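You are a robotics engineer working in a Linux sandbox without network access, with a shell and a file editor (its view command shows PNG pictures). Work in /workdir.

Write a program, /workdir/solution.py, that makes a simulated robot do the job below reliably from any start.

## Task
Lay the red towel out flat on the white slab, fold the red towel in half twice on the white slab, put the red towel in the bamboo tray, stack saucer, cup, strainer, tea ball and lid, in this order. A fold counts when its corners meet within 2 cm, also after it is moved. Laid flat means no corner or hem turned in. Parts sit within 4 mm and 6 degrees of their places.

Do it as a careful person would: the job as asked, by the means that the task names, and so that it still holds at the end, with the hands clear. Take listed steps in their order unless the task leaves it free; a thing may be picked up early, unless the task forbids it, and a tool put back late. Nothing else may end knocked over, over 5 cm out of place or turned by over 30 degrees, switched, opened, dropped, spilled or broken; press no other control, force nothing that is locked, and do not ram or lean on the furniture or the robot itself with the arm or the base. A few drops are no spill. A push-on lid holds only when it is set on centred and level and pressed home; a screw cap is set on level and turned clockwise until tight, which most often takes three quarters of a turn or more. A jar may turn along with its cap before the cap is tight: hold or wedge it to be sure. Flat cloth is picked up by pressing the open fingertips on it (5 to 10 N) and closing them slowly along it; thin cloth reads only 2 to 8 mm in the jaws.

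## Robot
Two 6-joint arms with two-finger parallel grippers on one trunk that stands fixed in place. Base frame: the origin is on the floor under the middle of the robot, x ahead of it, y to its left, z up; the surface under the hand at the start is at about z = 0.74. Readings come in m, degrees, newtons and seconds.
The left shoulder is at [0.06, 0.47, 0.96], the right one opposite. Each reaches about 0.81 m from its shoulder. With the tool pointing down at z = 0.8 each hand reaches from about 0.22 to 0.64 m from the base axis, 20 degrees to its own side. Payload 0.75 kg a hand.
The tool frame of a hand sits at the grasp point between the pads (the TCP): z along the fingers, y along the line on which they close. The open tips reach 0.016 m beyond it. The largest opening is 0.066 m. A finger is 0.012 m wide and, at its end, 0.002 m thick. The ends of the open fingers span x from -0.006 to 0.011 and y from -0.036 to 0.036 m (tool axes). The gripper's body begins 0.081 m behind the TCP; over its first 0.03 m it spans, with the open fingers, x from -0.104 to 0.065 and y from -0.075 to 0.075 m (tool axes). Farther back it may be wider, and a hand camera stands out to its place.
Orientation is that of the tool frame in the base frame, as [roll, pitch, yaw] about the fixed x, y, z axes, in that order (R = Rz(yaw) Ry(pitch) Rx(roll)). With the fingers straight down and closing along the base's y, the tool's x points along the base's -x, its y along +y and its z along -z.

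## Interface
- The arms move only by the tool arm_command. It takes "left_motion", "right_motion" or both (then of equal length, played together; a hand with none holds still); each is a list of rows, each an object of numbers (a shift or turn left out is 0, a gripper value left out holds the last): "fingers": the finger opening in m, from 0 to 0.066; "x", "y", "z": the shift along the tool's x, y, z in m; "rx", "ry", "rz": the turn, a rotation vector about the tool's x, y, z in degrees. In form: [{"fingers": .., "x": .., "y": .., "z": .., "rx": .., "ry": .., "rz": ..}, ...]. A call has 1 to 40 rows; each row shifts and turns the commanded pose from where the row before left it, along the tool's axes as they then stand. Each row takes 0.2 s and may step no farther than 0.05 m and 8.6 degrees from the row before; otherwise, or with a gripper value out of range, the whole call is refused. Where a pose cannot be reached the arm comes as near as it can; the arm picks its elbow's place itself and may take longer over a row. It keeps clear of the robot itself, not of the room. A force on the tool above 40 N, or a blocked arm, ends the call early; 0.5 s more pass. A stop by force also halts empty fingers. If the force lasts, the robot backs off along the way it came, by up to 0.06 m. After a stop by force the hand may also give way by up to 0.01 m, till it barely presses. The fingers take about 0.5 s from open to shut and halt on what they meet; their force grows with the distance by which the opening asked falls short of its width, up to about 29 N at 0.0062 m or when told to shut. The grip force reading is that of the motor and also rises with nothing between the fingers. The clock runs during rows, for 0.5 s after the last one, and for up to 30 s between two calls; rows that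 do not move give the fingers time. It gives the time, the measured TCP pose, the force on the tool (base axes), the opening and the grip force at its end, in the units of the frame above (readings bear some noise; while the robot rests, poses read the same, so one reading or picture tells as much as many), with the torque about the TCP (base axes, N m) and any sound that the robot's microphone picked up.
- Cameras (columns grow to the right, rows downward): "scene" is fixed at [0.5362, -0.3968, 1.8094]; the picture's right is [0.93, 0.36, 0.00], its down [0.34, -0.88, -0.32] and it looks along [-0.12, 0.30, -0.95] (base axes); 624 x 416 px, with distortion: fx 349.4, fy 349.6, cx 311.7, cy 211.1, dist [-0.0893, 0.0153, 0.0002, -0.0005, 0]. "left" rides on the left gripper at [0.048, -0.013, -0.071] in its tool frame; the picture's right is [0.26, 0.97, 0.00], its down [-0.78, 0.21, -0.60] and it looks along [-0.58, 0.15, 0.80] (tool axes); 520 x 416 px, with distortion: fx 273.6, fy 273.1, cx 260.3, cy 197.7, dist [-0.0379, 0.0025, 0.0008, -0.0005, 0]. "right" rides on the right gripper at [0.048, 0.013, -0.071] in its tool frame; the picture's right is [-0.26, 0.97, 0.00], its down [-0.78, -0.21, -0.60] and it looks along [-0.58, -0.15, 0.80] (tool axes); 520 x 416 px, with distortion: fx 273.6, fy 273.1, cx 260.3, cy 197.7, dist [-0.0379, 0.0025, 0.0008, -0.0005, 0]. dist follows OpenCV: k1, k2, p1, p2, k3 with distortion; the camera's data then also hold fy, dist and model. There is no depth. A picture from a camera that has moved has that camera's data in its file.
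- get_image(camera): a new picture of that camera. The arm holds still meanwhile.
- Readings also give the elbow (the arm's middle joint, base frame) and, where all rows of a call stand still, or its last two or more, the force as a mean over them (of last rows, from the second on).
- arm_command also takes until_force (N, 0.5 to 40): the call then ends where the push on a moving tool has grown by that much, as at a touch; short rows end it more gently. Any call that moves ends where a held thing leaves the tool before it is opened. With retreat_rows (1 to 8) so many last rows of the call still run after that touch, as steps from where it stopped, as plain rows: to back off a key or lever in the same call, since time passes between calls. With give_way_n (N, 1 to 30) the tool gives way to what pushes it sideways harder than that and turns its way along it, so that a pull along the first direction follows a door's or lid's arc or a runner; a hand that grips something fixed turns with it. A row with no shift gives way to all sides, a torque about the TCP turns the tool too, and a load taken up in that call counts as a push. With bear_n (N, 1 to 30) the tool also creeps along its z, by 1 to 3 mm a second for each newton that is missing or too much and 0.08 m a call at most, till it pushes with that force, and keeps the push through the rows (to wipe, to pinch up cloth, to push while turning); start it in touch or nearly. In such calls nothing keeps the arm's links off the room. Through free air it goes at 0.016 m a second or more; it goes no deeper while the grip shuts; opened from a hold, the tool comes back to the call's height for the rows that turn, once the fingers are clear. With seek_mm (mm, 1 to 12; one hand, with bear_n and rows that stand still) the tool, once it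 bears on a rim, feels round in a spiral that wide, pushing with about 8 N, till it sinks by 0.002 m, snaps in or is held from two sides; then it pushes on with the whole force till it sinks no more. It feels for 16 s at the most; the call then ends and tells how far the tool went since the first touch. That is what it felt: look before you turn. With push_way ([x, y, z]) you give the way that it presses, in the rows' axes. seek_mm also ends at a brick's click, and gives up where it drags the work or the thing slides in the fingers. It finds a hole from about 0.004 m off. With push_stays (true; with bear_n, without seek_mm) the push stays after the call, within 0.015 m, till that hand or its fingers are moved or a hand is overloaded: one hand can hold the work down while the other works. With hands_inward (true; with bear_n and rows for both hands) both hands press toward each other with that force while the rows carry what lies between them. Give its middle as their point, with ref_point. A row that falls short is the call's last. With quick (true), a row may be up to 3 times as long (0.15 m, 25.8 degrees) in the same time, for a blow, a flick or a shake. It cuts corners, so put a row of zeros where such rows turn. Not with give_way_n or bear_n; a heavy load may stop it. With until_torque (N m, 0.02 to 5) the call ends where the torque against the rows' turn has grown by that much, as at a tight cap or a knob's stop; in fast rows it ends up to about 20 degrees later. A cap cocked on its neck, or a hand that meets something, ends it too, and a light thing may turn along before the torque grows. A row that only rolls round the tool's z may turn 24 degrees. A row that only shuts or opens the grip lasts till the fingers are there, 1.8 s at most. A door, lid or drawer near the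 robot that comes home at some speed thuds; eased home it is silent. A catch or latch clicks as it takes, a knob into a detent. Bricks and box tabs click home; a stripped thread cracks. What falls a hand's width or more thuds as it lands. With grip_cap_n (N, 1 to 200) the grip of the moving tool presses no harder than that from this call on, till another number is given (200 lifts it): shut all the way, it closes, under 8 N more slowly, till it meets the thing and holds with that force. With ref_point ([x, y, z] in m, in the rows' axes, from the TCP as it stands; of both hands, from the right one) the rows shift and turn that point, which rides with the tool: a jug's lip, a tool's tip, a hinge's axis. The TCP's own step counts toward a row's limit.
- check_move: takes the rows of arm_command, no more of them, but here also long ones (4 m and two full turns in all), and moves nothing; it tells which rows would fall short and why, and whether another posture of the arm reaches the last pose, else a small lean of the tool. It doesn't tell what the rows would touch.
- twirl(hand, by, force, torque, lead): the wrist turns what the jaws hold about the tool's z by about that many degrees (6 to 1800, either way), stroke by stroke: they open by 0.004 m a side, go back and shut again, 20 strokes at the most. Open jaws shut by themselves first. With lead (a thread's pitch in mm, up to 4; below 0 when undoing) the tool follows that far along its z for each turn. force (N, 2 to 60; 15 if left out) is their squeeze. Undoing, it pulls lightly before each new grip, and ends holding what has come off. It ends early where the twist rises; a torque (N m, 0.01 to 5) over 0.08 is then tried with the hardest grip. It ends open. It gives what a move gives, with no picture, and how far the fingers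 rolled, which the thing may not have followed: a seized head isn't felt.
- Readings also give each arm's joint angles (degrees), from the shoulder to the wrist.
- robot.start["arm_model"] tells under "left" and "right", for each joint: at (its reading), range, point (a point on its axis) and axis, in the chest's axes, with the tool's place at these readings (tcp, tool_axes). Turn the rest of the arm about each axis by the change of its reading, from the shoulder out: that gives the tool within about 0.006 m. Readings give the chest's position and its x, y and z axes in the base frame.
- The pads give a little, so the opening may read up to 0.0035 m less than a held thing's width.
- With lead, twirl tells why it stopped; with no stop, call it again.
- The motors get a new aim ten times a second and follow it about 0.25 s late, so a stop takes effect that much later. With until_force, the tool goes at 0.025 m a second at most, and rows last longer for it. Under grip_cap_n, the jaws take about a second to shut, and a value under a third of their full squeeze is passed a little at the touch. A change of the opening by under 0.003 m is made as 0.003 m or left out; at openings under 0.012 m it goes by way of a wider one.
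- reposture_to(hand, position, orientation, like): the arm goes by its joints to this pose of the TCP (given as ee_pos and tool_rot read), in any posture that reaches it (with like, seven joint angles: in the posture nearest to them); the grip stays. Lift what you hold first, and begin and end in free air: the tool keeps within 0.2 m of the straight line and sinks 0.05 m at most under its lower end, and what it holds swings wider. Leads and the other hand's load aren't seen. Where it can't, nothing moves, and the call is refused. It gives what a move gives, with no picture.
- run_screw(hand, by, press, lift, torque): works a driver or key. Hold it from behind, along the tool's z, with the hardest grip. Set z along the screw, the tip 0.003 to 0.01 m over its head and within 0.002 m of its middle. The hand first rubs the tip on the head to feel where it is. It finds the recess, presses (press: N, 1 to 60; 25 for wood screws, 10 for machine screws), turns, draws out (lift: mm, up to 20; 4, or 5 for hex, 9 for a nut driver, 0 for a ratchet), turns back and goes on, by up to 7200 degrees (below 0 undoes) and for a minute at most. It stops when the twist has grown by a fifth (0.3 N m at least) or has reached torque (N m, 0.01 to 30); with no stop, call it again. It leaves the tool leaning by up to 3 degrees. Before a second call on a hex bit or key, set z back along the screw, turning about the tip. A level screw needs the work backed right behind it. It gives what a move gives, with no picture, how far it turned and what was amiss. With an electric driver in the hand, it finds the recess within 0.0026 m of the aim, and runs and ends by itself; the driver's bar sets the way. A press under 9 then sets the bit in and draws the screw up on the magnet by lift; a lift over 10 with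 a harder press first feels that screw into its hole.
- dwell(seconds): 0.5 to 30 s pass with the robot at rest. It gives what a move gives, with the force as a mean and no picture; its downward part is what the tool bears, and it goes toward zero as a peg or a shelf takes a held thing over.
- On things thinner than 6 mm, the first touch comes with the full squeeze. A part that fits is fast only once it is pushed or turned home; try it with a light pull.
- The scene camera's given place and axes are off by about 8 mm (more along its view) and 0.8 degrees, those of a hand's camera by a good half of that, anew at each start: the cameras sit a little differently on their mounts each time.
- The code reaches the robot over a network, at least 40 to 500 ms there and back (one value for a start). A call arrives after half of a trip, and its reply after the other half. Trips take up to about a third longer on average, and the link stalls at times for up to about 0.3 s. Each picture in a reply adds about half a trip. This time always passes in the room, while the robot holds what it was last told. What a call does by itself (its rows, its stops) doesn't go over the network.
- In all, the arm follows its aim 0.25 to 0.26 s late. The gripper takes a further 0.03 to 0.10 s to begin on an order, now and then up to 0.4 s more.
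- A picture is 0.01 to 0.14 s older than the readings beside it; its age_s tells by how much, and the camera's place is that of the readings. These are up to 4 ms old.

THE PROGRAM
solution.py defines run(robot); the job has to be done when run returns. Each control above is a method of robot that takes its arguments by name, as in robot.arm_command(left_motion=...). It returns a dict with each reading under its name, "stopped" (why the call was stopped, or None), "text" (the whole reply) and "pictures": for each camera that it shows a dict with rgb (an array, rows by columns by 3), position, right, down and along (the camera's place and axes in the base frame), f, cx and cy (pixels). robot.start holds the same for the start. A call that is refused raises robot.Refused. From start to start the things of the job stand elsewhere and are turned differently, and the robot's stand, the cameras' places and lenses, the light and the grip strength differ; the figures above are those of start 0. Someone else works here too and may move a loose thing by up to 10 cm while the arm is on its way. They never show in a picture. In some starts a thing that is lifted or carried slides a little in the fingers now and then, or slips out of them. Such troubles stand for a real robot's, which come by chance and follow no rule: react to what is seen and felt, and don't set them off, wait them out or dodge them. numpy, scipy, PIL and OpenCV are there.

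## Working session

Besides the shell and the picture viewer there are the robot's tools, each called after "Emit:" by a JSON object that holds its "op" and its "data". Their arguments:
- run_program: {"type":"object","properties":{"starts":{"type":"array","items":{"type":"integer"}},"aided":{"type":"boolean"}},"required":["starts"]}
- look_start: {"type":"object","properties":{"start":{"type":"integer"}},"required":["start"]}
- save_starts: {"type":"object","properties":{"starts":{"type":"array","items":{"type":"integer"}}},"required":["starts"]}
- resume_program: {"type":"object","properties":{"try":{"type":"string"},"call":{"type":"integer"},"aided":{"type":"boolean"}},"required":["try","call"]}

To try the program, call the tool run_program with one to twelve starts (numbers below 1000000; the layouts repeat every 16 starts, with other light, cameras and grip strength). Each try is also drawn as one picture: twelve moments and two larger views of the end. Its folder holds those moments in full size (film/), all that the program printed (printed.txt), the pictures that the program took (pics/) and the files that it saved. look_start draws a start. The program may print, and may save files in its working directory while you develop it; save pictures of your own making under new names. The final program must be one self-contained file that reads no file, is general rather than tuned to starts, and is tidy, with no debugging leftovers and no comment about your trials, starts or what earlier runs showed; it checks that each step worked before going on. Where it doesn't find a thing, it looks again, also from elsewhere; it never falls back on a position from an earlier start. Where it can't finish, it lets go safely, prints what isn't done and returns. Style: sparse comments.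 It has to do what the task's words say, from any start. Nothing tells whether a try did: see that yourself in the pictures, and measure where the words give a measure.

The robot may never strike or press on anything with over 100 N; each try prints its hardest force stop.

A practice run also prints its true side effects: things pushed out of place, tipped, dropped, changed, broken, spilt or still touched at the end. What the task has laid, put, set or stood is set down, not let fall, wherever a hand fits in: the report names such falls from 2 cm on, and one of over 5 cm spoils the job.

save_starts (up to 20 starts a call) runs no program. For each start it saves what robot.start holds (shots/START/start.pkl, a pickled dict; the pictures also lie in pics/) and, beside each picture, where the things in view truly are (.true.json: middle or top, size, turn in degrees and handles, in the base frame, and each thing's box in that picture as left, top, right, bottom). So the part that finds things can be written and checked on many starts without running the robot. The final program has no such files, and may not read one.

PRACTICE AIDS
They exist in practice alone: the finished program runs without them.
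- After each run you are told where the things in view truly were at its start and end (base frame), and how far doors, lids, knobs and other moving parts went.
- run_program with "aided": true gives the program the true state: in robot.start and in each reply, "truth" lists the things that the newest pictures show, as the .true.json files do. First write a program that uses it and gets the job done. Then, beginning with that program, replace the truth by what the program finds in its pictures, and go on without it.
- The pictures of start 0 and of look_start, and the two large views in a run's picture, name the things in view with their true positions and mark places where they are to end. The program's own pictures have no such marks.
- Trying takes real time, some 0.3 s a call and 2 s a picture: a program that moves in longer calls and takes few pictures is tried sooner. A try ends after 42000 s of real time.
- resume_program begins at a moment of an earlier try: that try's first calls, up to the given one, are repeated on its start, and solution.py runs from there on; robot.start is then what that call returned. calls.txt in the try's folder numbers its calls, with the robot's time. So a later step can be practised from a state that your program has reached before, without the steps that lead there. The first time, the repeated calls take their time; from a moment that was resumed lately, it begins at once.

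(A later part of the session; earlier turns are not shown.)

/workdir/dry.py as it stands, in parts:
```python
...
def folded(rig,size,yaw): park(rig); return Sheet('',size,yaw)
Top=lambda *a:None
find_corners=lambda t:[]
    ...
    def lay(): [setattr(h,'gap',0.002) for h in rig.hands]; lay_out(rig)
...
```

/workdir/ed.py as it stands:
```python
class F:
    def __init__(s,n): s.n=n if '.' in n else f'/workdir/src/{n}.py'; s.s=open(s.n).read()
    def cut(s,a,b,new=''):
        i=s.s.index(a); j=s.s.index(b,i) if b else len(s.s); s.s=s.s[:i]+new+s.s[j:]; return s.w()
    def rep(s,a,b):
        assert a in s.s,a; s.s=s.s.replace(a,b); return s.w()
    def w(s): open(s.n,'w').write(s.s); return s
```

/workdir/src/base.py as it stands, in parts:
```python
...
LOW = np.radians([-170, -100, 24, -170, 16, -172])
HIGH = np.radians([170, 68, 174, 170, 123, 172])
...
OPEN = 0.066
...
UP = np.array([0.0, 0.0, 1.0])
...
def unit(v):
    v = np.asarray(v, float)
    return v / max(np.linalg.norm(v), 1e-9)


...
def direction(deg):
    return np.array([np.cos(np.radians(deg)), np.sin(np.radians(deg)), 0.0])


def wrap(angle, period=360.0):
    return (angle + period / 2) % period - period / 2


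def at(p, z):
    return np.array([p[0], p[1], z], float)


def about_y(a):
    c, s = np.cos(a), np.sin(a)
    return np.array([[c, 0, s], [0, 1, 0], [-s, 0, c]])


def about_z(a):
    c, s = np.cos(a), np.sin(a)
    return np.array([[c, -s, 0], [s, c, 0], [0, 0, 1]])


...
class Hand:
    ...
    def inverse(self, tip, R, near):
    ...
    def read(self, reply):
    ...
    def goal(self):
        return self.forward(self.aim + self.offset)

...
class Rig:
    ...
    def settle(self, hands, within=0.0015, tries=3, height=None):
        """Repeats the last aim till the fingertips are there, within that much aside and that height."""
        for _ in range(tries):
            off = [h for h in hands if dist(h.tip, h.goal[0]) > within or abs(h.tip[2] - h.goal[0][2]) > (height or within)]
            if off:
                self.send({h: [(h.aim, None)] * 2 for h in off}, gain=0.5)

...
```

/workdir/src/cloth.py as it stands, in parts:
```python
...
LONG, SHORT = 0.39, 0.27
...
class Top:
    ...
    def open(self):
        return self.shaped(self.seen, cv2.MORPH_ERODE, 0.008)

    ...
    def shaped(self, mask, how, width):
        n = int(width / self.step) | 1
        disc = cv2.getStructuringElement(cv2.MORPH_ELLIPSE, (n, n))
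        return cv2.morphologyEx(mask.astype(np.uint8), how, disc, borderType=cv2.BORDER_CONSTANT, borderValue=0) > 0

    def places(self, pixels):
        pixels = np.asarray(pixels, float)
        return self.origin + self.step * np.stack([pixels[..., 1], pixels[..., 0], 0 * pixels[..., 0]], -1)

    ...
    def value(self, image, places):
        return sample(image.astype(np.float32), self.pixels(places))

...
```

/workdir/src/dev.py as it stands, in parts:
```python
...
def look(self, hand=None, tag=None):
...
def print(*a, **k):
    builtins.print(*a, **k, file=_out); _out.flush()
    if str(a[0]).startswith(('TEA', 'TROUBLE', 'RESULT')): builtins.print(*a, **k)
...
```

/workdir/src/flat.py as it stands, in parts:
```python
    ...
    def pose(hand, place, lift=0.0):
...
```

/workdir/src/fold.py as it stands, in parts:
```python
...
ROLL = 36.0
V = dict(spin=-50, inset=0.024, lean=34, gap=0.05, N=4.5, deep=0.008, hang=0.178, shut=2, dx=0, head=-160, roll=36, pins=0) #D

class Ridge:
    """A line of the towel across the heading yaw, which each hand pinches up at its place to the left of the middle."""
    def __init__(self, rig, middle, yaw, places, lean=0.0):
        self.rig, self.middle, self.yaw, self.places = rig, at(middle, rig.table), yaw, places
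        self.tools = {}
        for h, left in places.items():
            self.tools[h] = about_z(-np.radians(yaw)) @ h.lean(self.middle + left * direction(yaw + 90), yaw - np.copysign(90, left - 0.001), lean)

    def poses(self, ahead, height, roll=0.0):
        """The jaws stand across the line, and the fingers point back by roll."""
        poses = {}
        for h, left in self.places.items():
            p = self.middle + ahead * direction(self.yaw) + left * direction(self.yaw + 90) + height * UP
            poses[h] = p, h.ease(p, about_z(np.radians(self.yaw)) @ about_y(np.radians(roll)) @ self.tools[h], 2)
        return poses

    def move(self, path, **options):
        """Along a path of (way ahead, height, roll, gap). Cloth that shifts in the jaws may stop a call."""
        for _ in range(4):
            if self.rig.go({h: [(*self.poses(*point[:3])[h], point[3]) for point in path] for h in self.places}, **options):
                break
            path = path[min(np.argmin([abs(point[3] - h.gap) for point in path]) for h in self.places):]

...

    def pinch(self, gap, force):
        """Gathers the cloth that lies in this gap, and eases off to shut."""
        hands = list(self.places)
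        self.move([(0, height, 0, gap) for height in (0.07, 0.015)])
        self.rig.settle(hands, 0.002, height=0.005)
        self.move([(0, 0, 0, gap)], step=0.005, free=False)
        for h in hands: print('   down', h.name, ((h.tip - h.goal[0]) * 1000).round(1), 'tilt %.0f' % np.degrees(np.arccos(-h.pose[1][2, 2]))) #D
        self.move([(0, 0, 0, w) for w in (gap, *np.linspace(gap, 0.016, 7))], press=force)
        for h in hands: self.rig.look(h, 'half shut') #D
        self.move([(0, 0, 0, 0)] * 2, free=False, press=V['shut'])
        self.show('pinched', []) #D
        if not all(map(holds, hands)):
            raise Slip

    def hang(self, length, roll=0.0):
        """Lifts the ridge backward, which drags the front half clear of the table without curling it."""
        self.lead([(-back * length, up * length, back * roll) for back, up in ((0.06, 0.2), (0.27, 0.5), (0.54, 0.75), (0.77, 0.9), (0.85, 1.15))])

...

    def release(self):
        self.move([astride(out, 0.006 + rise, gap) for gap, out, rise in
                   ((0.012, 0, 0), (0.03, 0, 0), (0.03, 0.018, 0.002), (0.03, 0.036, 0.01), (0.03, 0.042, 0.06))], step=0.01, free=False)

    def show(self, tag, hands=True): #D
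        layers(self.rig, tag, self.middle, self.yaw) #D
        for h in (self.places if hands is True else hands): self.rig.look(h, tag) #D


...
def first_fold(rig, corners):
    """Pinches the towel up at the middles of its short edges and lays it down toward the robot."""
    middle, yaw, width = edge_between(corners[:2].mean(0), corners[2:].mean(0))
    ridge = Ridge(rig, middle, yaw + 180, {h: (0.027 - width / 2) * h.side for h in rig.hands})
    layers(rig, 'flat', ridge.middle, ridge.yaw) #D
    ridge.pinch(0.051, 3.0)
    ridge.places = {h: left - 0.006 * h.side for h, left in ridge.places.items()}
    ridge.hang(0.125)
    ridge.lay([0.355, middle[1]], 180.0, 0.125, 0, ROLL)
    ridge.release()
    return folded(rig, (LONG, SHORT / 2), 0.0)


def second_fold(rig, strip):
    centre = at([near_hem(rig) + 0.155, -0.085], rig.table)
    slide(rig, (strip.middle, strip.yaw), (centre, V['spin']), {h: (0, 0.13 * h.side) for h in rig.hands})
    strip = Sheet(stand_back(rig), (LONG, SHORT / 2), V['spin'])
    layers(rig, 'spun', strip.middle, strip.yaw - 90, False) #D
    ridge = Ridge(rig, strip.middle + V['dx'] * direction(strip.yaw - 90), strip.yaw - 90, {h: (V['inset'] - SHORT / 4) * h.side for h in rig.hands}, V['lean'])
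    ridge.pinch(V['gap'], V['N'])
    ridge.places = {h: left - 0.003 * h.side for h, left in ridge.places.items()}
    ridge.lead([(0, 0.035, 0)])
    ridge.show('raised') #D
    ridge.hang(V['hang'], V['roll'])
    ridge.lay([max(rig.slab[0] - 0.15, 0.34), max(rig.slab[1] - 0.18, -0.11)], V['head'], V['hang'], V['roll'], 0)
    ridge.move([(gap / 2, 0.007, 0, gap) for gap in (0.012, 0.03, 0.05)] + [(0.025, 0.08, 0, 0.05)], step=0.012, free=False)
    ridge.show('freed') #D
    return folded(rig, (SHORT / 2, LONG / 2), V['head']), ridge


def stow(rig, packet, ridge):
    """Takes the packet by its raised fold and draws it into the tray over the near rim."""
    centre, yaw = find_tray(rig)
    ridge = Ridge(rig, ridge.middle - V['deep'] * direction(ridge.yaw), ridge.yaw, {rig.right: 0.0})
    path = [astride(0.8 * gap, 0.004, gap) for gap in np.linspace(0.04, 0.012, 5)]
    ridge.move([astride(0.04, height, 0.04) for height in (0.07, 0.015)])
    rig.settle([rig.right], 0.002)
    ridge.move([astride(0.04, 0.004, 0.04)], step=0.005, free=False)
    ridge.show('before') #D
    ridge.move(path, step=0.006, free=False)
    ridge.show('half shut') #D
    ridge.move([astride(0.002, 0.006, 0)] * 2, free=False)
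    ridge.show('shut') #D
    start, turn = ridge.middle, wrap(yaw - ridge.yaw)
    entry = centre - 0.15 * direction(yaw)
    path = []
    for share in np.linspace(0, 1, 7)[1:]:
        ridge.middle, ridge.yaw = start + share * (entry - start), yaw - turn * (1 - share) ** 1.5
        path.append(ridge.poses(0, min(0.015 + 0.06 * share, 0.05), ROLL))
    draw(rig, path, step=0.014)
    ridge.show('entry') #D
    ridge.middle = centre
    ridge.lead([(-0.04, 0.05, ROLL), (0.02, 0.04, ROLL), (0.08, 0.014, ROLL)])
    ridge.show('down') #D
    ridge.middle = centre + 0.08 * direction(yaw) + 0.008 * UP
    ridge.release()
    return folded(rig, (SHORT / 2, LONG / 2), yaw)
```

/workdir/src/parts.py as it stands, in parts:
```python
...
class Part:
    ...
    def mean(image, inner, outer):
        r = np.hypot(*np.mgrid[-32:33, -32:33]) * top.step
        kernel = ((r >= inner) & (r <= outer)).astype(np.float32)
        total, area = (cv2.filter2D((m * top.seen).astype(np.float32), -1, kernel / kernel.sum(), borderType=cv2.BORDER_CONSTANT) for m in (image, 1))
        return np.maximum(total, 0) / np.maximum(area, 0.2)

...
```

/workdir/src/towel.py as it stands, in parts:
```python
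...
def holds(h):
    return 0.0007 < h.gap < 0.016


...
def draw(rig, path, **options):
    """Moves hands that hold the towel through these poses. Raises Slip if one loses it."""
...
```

View /workdir/v/m.png

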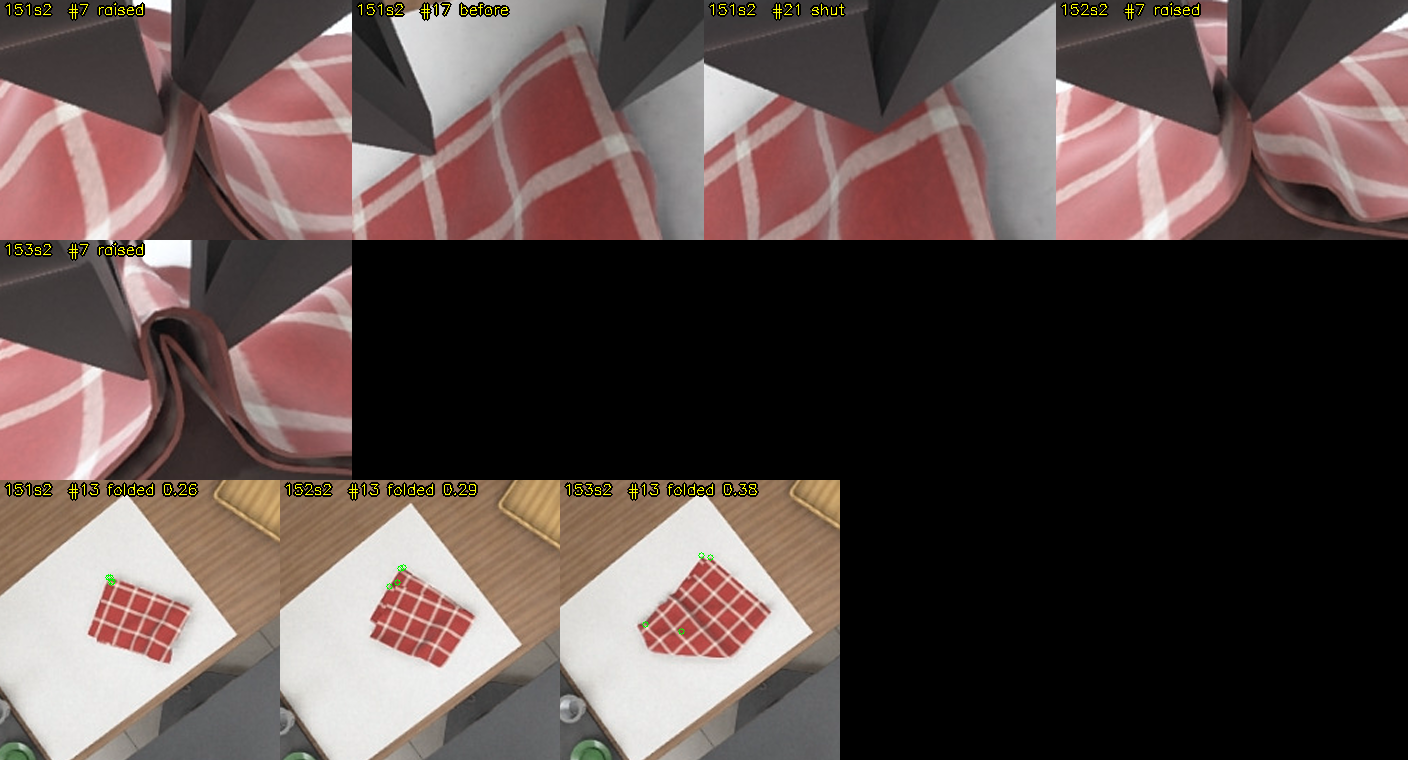

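```bash
cd /workdir; python3 - <<'E'
from ed import F
f=F('fold')
f.cut("V = dict(","\n","V = dict(spin=-50, inset=0.024, lean=34, gap=0.045, N=4.5, hang=0.178, head=-175, roll=36, shut=2, deep=0.006, last=0, pivot=-118) #D")
f.cut("    def pinch(self","    def hang(self",'''    def aim(self, squares, size):
        """Centres each hand by the stripes of a towel of that size, as its own camera shows them."""
        steps, pitch = np.arange(-1, 1, 0.02), size / squares
        for h, (p, _) in self.poses(0, 0.003).items():
            top = Top(self.rig.look(h), p, 0.07, 0.001)
            inward = np.arange(-0.015, 0.02, 0.001)[:, None] * unit(at(self.middle - p, 0))
            spots = p + pitch * steps[:, None, None] * direction(self.yaw) + inward
            seen = top.value(top.cloth & top.shaped(top.seen, cv2.MORPH_ERODE, 0.002), spots) > 0.99
            if seen.any():
                red = top.value(top.red, spots)
                pale = np.sum((np.median(red[seen]) - red) * seen, 1) / (seen.sum(1) + 3)
                off = wrap(steps[np.argmax(ndimage.uniform_filter1d(pale + np.roll(pale, 50), 8, mode='wrap'))] + (squares + 1) / 2, 1) * pitch
                self.offsets[h] += np.clip(off, -0.014, 0.014)
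                print('   aim', h.name, round(off * 1000, 1), seen.mean().round(2)) #D

    def pinch(self, squares, size, gap, floor):
        """Gathers the cloth that lies in this gap. A pleat that jams the jaws is spread out and taken again."""
        hands = list(self.places)
        self.move([(0, height, 0, OPEN) for height in (0.07, 0.025)])
        for force in (V['N'], 3.0, 5.5, 4.0):
            self.rig.settle(hands, 0.003, height=0.005)
            self.aim(squares, size)
            self.move([(0, floor + 0.01, 0, gap)], step=0.006)
            self.rig.settle(hands, 0.0015, height=0.005)
            self.move([(0, floor, 0, gap)], step=0.005, free=False)
            for h in hands: print('   down', h.name, ((h.tip - h.goal[0]) @ about_z(np.radians(self.yaw)) * 1000).round(1), 'tilt %.0f' % np.degrees(np.arccos(-h.pose[1][2, 2]))) #D
            closing = [(0, floor, 0, w) for w in (gap, *np.linspace(gap, 0.014, 7), 0, 0)]
            self.move(closing[:-2], press=force)
            for h in hands: self.rig.look(h, 'half shut') #D
            self.move(closing[-2:], press=V['shut'])
            self.show('pinched', []) #D
            if all(holds(h) and h.gap < 0.0047 for h in hands):
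                return
            self.move(closing[-3::-1], press=force)
            self.move([(0, 0.025, 0, gap), (0, 0.025, 0, OPEN)], step=0.012)
        raise Slip

''')
f.rep("        self.tools = {}\n","        self.tools, self.offsets = {}, dict.fromkeys(places, 0.0)\n")
f.rep("self.middle + ahead * direction(self.yaw)","self.middle + (ahead + self.offsets[h]) * direction(self.yaw)")
f.rep("ridge.pinch(0.051, 3.0)","ridge.pinch(6, SHORT, 0.047, 0.001)")
f.rep("ridge.pinch(V['gap'], V['N'])","ridge.pinch(9, LONG, V['gap'], 0.005)")
f.rep("strip.middle + V['dx'] * direction(strip.yaw - 90)","strip.middle")
f.cut("    ridge.lay([max(rig.slab[0] - 0.15","    ridge.move([(gap / 2",'''    ridge.lay([max(rig.slab[0] - 0.17, 0.32), -0.01], V['head'], V['hang'], V['roll'], V['last'])
    ridge.show('laid', []) #D
    ridge.steer(ridge.middle + 0.15 * (direction(V['pivot']) - direction(ridge.yaw)), V['pivot'], [0.007] * 4, V['last'])
''')
f.rep("(SHORT / 2, LONG / 2), V['head'])","(SHORT / 2, LONG / 2), ridge.yaw)")
f.rep("    def release(self","""    def steer(self, end, yaw, heights, roll):
        \"\"\"Draws the ridge along the table to end, turning it to this heading on the way.\"\"\"
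        path = []
        for self.middle, self.yaw, height in zip(*(np.linspace(a, b, len(heights) + 1)[1:] for a, b in ((self.middle, end), (self.yaw, yaw))), heights):
            path.append(self.poses(0, height, roll))
        draw(self.rig, path, step=0.012, turn=4, free=False)

    def release(self""")
f.cut("    start, turn = ridge.middle","    ridge.show('entry')","    ridge.steer(centre - 0.2 * direction(yaw), yaw, (0.02, 0.035, 0.05, 0.05), ROLL)\n")
F('dry.py').rep("Top=lambda *a:None","Top=lambda *a:None; Ridge.aim=lambda *a:None")
E
python3 dry.py
```

```text
== 0.448 -0.02 0.24
  fold second_fold/lay self.lead(swing, 0.15, turn=20, quick=True)            apart 13 joint -50.0 stand 116 low 86 tilt 58
  fold second_fold/lay self.lead(np.linspace(swing[-1], [0, 0.006,            apart -9 joint -42.8 stand 48 low 37 tilt 55
  fold stow/move if self.rig.go({h: [(*self.poses(*point[:3])                 apart 589 joint 0.1 stand 122 low 27 tilt 42
== 0.448 0.03 0.145
  fold second_fold/lay self.lead(swing, 0.15, turn=20, quick=True)            apart 13 joint -50.0 stand 116 low 86 tilt 58
  fold second_fold/lay self.lead(np.linspace(swing[-1], [0, 0.006,            apart -9 joint -42.8 stand 48 low 37 tilt 55
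  fold stow/move if self.rig.go({h: [(*self.poses(*point[:3])                 apart 589 joint 0.1 stand 122 low 27 tilt 42
== 0.448 0.08 0.2
  fold second_fold/lay self.lead(swing, 0.15, turn=20, quick=True)            apart 13 joint -50.0 stand 116 low 86 tilt 58
  fold second_fold/lay self.lead(np.linspace(swing[-1], [0, 0.006,            apart -9 joint -42.8 stand 48 low 37 tilt 55
  fold stow/move if self.rig.go({h: [(*self.poses(*point[:3])                 apart 589 joint 0.1 stand 122 low 27 tilt 42
== 0.498 -0.07 0.23
  fold second_fold/lay self.lead(swing, 0.15, turn=20, quick=True)            apart 16 joint -48.3 stand 124 low 85 tilt 58
  fold second_fold/lay self.lead(np.linspace(swing[-1], [0, 0.006,            apart -6 joint -40.5 stand 56 low 37 tilt 55
  fold stow/move if self.rig.go({h: [(*self.poses(*point[:3])                 apart 591 joint 0.1 stand 130 low 27 tilt 42
== 0.498 0.08 0.24
  fold second_fold/lay self.lead(swing, 0.15, turn=20, quick=True)            apart 16 joint -48.3 stand 124 low 85 tilt 58
  fold second_fold/lay self.lead(np.linspace(swing[-1], [0, 0.006,            apart -6 joint -40.5 stand 56 low 37 tilt 55
  fold stow/move if self.rig.go({h: [(*self.poses(*point[:3])                 apart 591 joint 0.1 stand 130 low 27 tilt 42
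```

```bash
cd /workdir && cat > t1.py <<'E'
exec(open('dry.py').read().split('for sx,sy,b in')[0])
rig=Rig(types.SimpleNamespace(start=start))
def margin(r,ahead,height,roll):
    out=[]
    for h,left in r.places.items():
        p=r.middle+ahead*direction(r.yaw)+left*direction(r.yaw+90)+height*UP
        q=h.inverse(p,about_z(np.radians(r.yaw))@about_y(np.radians(roll))@r.tools[h],np.array([0,0,1,0,1.,0]))
        m=np.minimum(q-LOW,HIGH-q); out.append('%s%d:%.0f'%(h.name[0],m.argmin()+1,np.degrees(m.min())))
    return ' '.join(out)
r=Ridge(rig,[0.43,-0.085],-140,{h:-0.046*h.side for h in rig.hands},34)
L=0.178
for yaw,end in ((-175,(0.32,-0.01)),(-165,(0.32,-0.04)),(-160,(0.32,-0.06)),(-150,(0.33,-0.1))):
    r.yaw=yaw;r.middle=at(end,0.74);print(yaw,end)
    for a,z in ((-0.12-L,L+0.031),(-L,L-0.042),(0.065-L,L-0.085),(0,0.006)):
        print('  ',round(a,3),[margin(r,a,z,roll) for roll in (0,12,24,36)])
r=Ridge(rig,[0.41,-0.13],-118,{rig.right:0.})
for yaw in (-125,-118,-110,-100):
  for end in ((0.41,-0.13),(0.43,-0.15)):
    r.yaw=yaw;r.middle=at(end,0.74);print(yaw,end,[margin(r,0,0.006,roll) for roll in (0,12,24,30,36)])
r=Ridge(rig,[0.43,-0.085],-140,{h:-0.046*h.side for h in rig.hands},34)
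for yaw in (-125,-118,-110,-100):
  for end in ((0.41,-0.13),(0.42,-0.15),(0.40,-0.11)):
    r.yaw=yaw;r.middle=at(end,0.74);print(yaw,end,[margin(r,a,0.006,0) for a in (0,0.025)])
E
python3 t1.py
```

```text
-175 (0.32, -0.01)
   -0.298 ['l3:-13 r3:-13', 'l3:-13 r3:-13', 'l3:22 r3:-13', 'l5:16 r2:20']
   -0.178 ['l2:29 r2:22', 'l5:22 r2:29', 'l5:7 r5:14', 'l5:-8 r5:-2']
   -0.113 ['l5:23 r2:30', 'l5:9 r5:17', 'l5:-6 r5:1', 'l5:-9 r5:-10']
   0 ['l5:3 r5:11', 'l5:-10 r5:-1', 'l5:-5 r5:-2', 'l5:10 r4:-1']
-165 (0.32, -0.04)
   -0.298 ['l3:-0 r3:-13', 'l3:24 r3:-13', 'l5:26 r3:-13', 'l5:12 r3:4']
   -0.178 ['l5:28 r2:16', 'l5:15 r2:25', 'l5:4 r5:22', 'l5:-1 r5:7']
   -0.113 ['l5:15 r2:27', 'l5:4 r5:25', 'l5:-3 r5:11', 'l5:2 r5:0']
   0 ['l5:-5 r5:19', 'l5:-12 r5:8', 'l5:0 r6:-3', 'l5:13 r4:10']
-160 (0.32, -0.06)
   -0.298 ['l3:18 r3:-13', 'l2:29 r3:-13', 'l5:23 r3:-13', 'l5:12 r3:-13']
   -0.178 ['l5:24 r2:13', 'l5:13 r2:24', 'l5:6 r5:27', 'l5:5 r5:13']
   -0.113 ['l5:12 r2:26', 'l5:3 r5:30', 'l5:1 r5:16', 'l5:8 r5:6']
   0 ['l5:-7 r5:24', 'l5:-6 r5:12', 'l5:5 r6:-7', 'l5:17 r5:16']
-150 (0.33, -0.1)
   -0.298 ['l2:30 r3:-13', 'l5:30 r3:-13', 'l5:22 r3:-13', 'l5:17 r3:-13']
   -0.178 ['l5:19 r3:-6', 'l5:14 r2:19', 'l5:13 r2:27', 'l5:17 r5:24']
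   -0.113 ['l5:9 r2:23', 'l5:8 r2:29', 'l5:13 r5:26', 'l5:21 r6:12']
   0 ['l5:-2 r2:30', 'l5:6 r5:22', 'l5:17 r6:-4', 'l2:16 r5:21']
-125 (0.41, -0.13) ['r2:25', 'r5:19', 'r5:0', 'r5:-7', 'r5:-6']
-125 (0.43, -0.15) ['r2:25', 'r5:19', 'r5:2', 'r5:-5', 'r5:-4']
-118 (0.41, -0.13) ['r2:25', 'r5:19', 'r5:3', 'r5:-3', 'r5:-2']
-118 (0.43, -0.15) ['r2:25', 'r5:20', 'r5:5', 'r5:-0', 'r5:0']
-110 (0.41, -0.13) ['r2:25', 'r5:21', 'r5:7', 'r5:3', 'r5:4']
-110 (0.43, -0.15) ['r2:25', 'r5:22', 'r5:9', 'r5:5', 'r5:6']
-100 (0.41, -0.13) ['r2:25', 'r5:23', 'r5:12', 'r5:10', 'r5:11']
-100 (0.43, -0.15) ['r2:25', 'r5:24', 'r5:14', 'r5:12', 'r5:13']
-125 (0.41, -0.13) ['l2:10 r2:12', 'l2:6 r2:16']
-125 (0.42, -0.15) ['l2:4 r2:11', 'l2:-1 r2:16']
-125 (0.4, -0.11) ['l2:14 r2:11', 'l2:12 r2:16']
-118 (0.41, -0.13) ['l2:7 r2:8', 'l2:2 r2:12']
-118 (0.42, -0.15) ['l2:0 r2:8', 'l2:-9 r2:12']
-118 (0.4, -0.11) ['l2:12 r2:7', 'l2:8 r2:12']
-110 (0.41, -0.13) ['l2:2 r2:3', 'l2:-6 r2:8']
-110 (0.42, -0.15) ['l2:-8 r2:3', 'l2:-14 r2:8']
-110 (0.4, -0.11) ['l2:9 r2:2', 'l2:3 r2:8']
-100 (0.41, -0.13) ['l2:-10 r2:-6', 'l2:-14 r2:1']
-100 (0.42, -0.15) ['l2:-14 r2:-5', 'l2:-14 r2:2']
-100 (0.4, -0.11) ['l2:2 r2:-8', 'l2:-10 r2:1']
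```

```bash
cd /workdir && wc -l src/*.py
```

```text
   299 src/base.py
   120 src/calib.py
   118 src/cam.py
   162 src/cloth.py
   160 src/dev.py
    28 src/e1.py
    28 src/e10.py
    29 src/e11.py
    33 src/e12.py
    15 src/e13.py
    29 src/e14.py
    27 src/e15.py
    30 src/e16.py
    32 src/e17.py
    23 src/e18.py
    20 src/e19.py
    53 src/e2.py
    17 src/e20.py
    15 src/e21.py
    38 src/e22.py
    29 src/e23.py
    23 src/e24.py
    11 src/e25.py
    31 src/e26.py
    21 src/e27.py
    13 src/e28.py
    16 src/e29.py
    17 src/e3.py
    23 src/e30.py
    23 src/e31.py
    16 src/e32.py
    36 src/e33.py
    14 src/e34.py
     4 src/e35.py
    26 src/e36.py
    18 src/e4.py
     7 src/e40.py
    10 src/e41.py
    24 src/e42.py
    17 src/e43.py
    37 src/e44.py
    15 src/e45.py
     7 src/e46.py
    26 src/e47.py
    38 src/e48.py
     7 src/e49.py
    44 src/e5.py
    21 src/e50.py
    28 src/e51.py
    31 src/e52.py
    34 src/e53.py
     8 src/e54.py
    25 src/e55.py
    46 src/e56.py
    13 src/e57.py
    23 src/e58.py
     9 src/e59.py
    53 src/e6.py
     9 src/e60.py
    22 src/e7.py
    35 src/e8.py
     8 src/e9.py
   290 src/flat.py
   172 src/fold.py
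   173 src/fold_old.py
    20 src/main.py
   181 src/parts.py
    45 src/ridge.py
   304 src/tea.py
   311 src/tea_roll.py
   135 src/towel.py
    74 src/tray.py
    73 src/x.py
  3972 total
```

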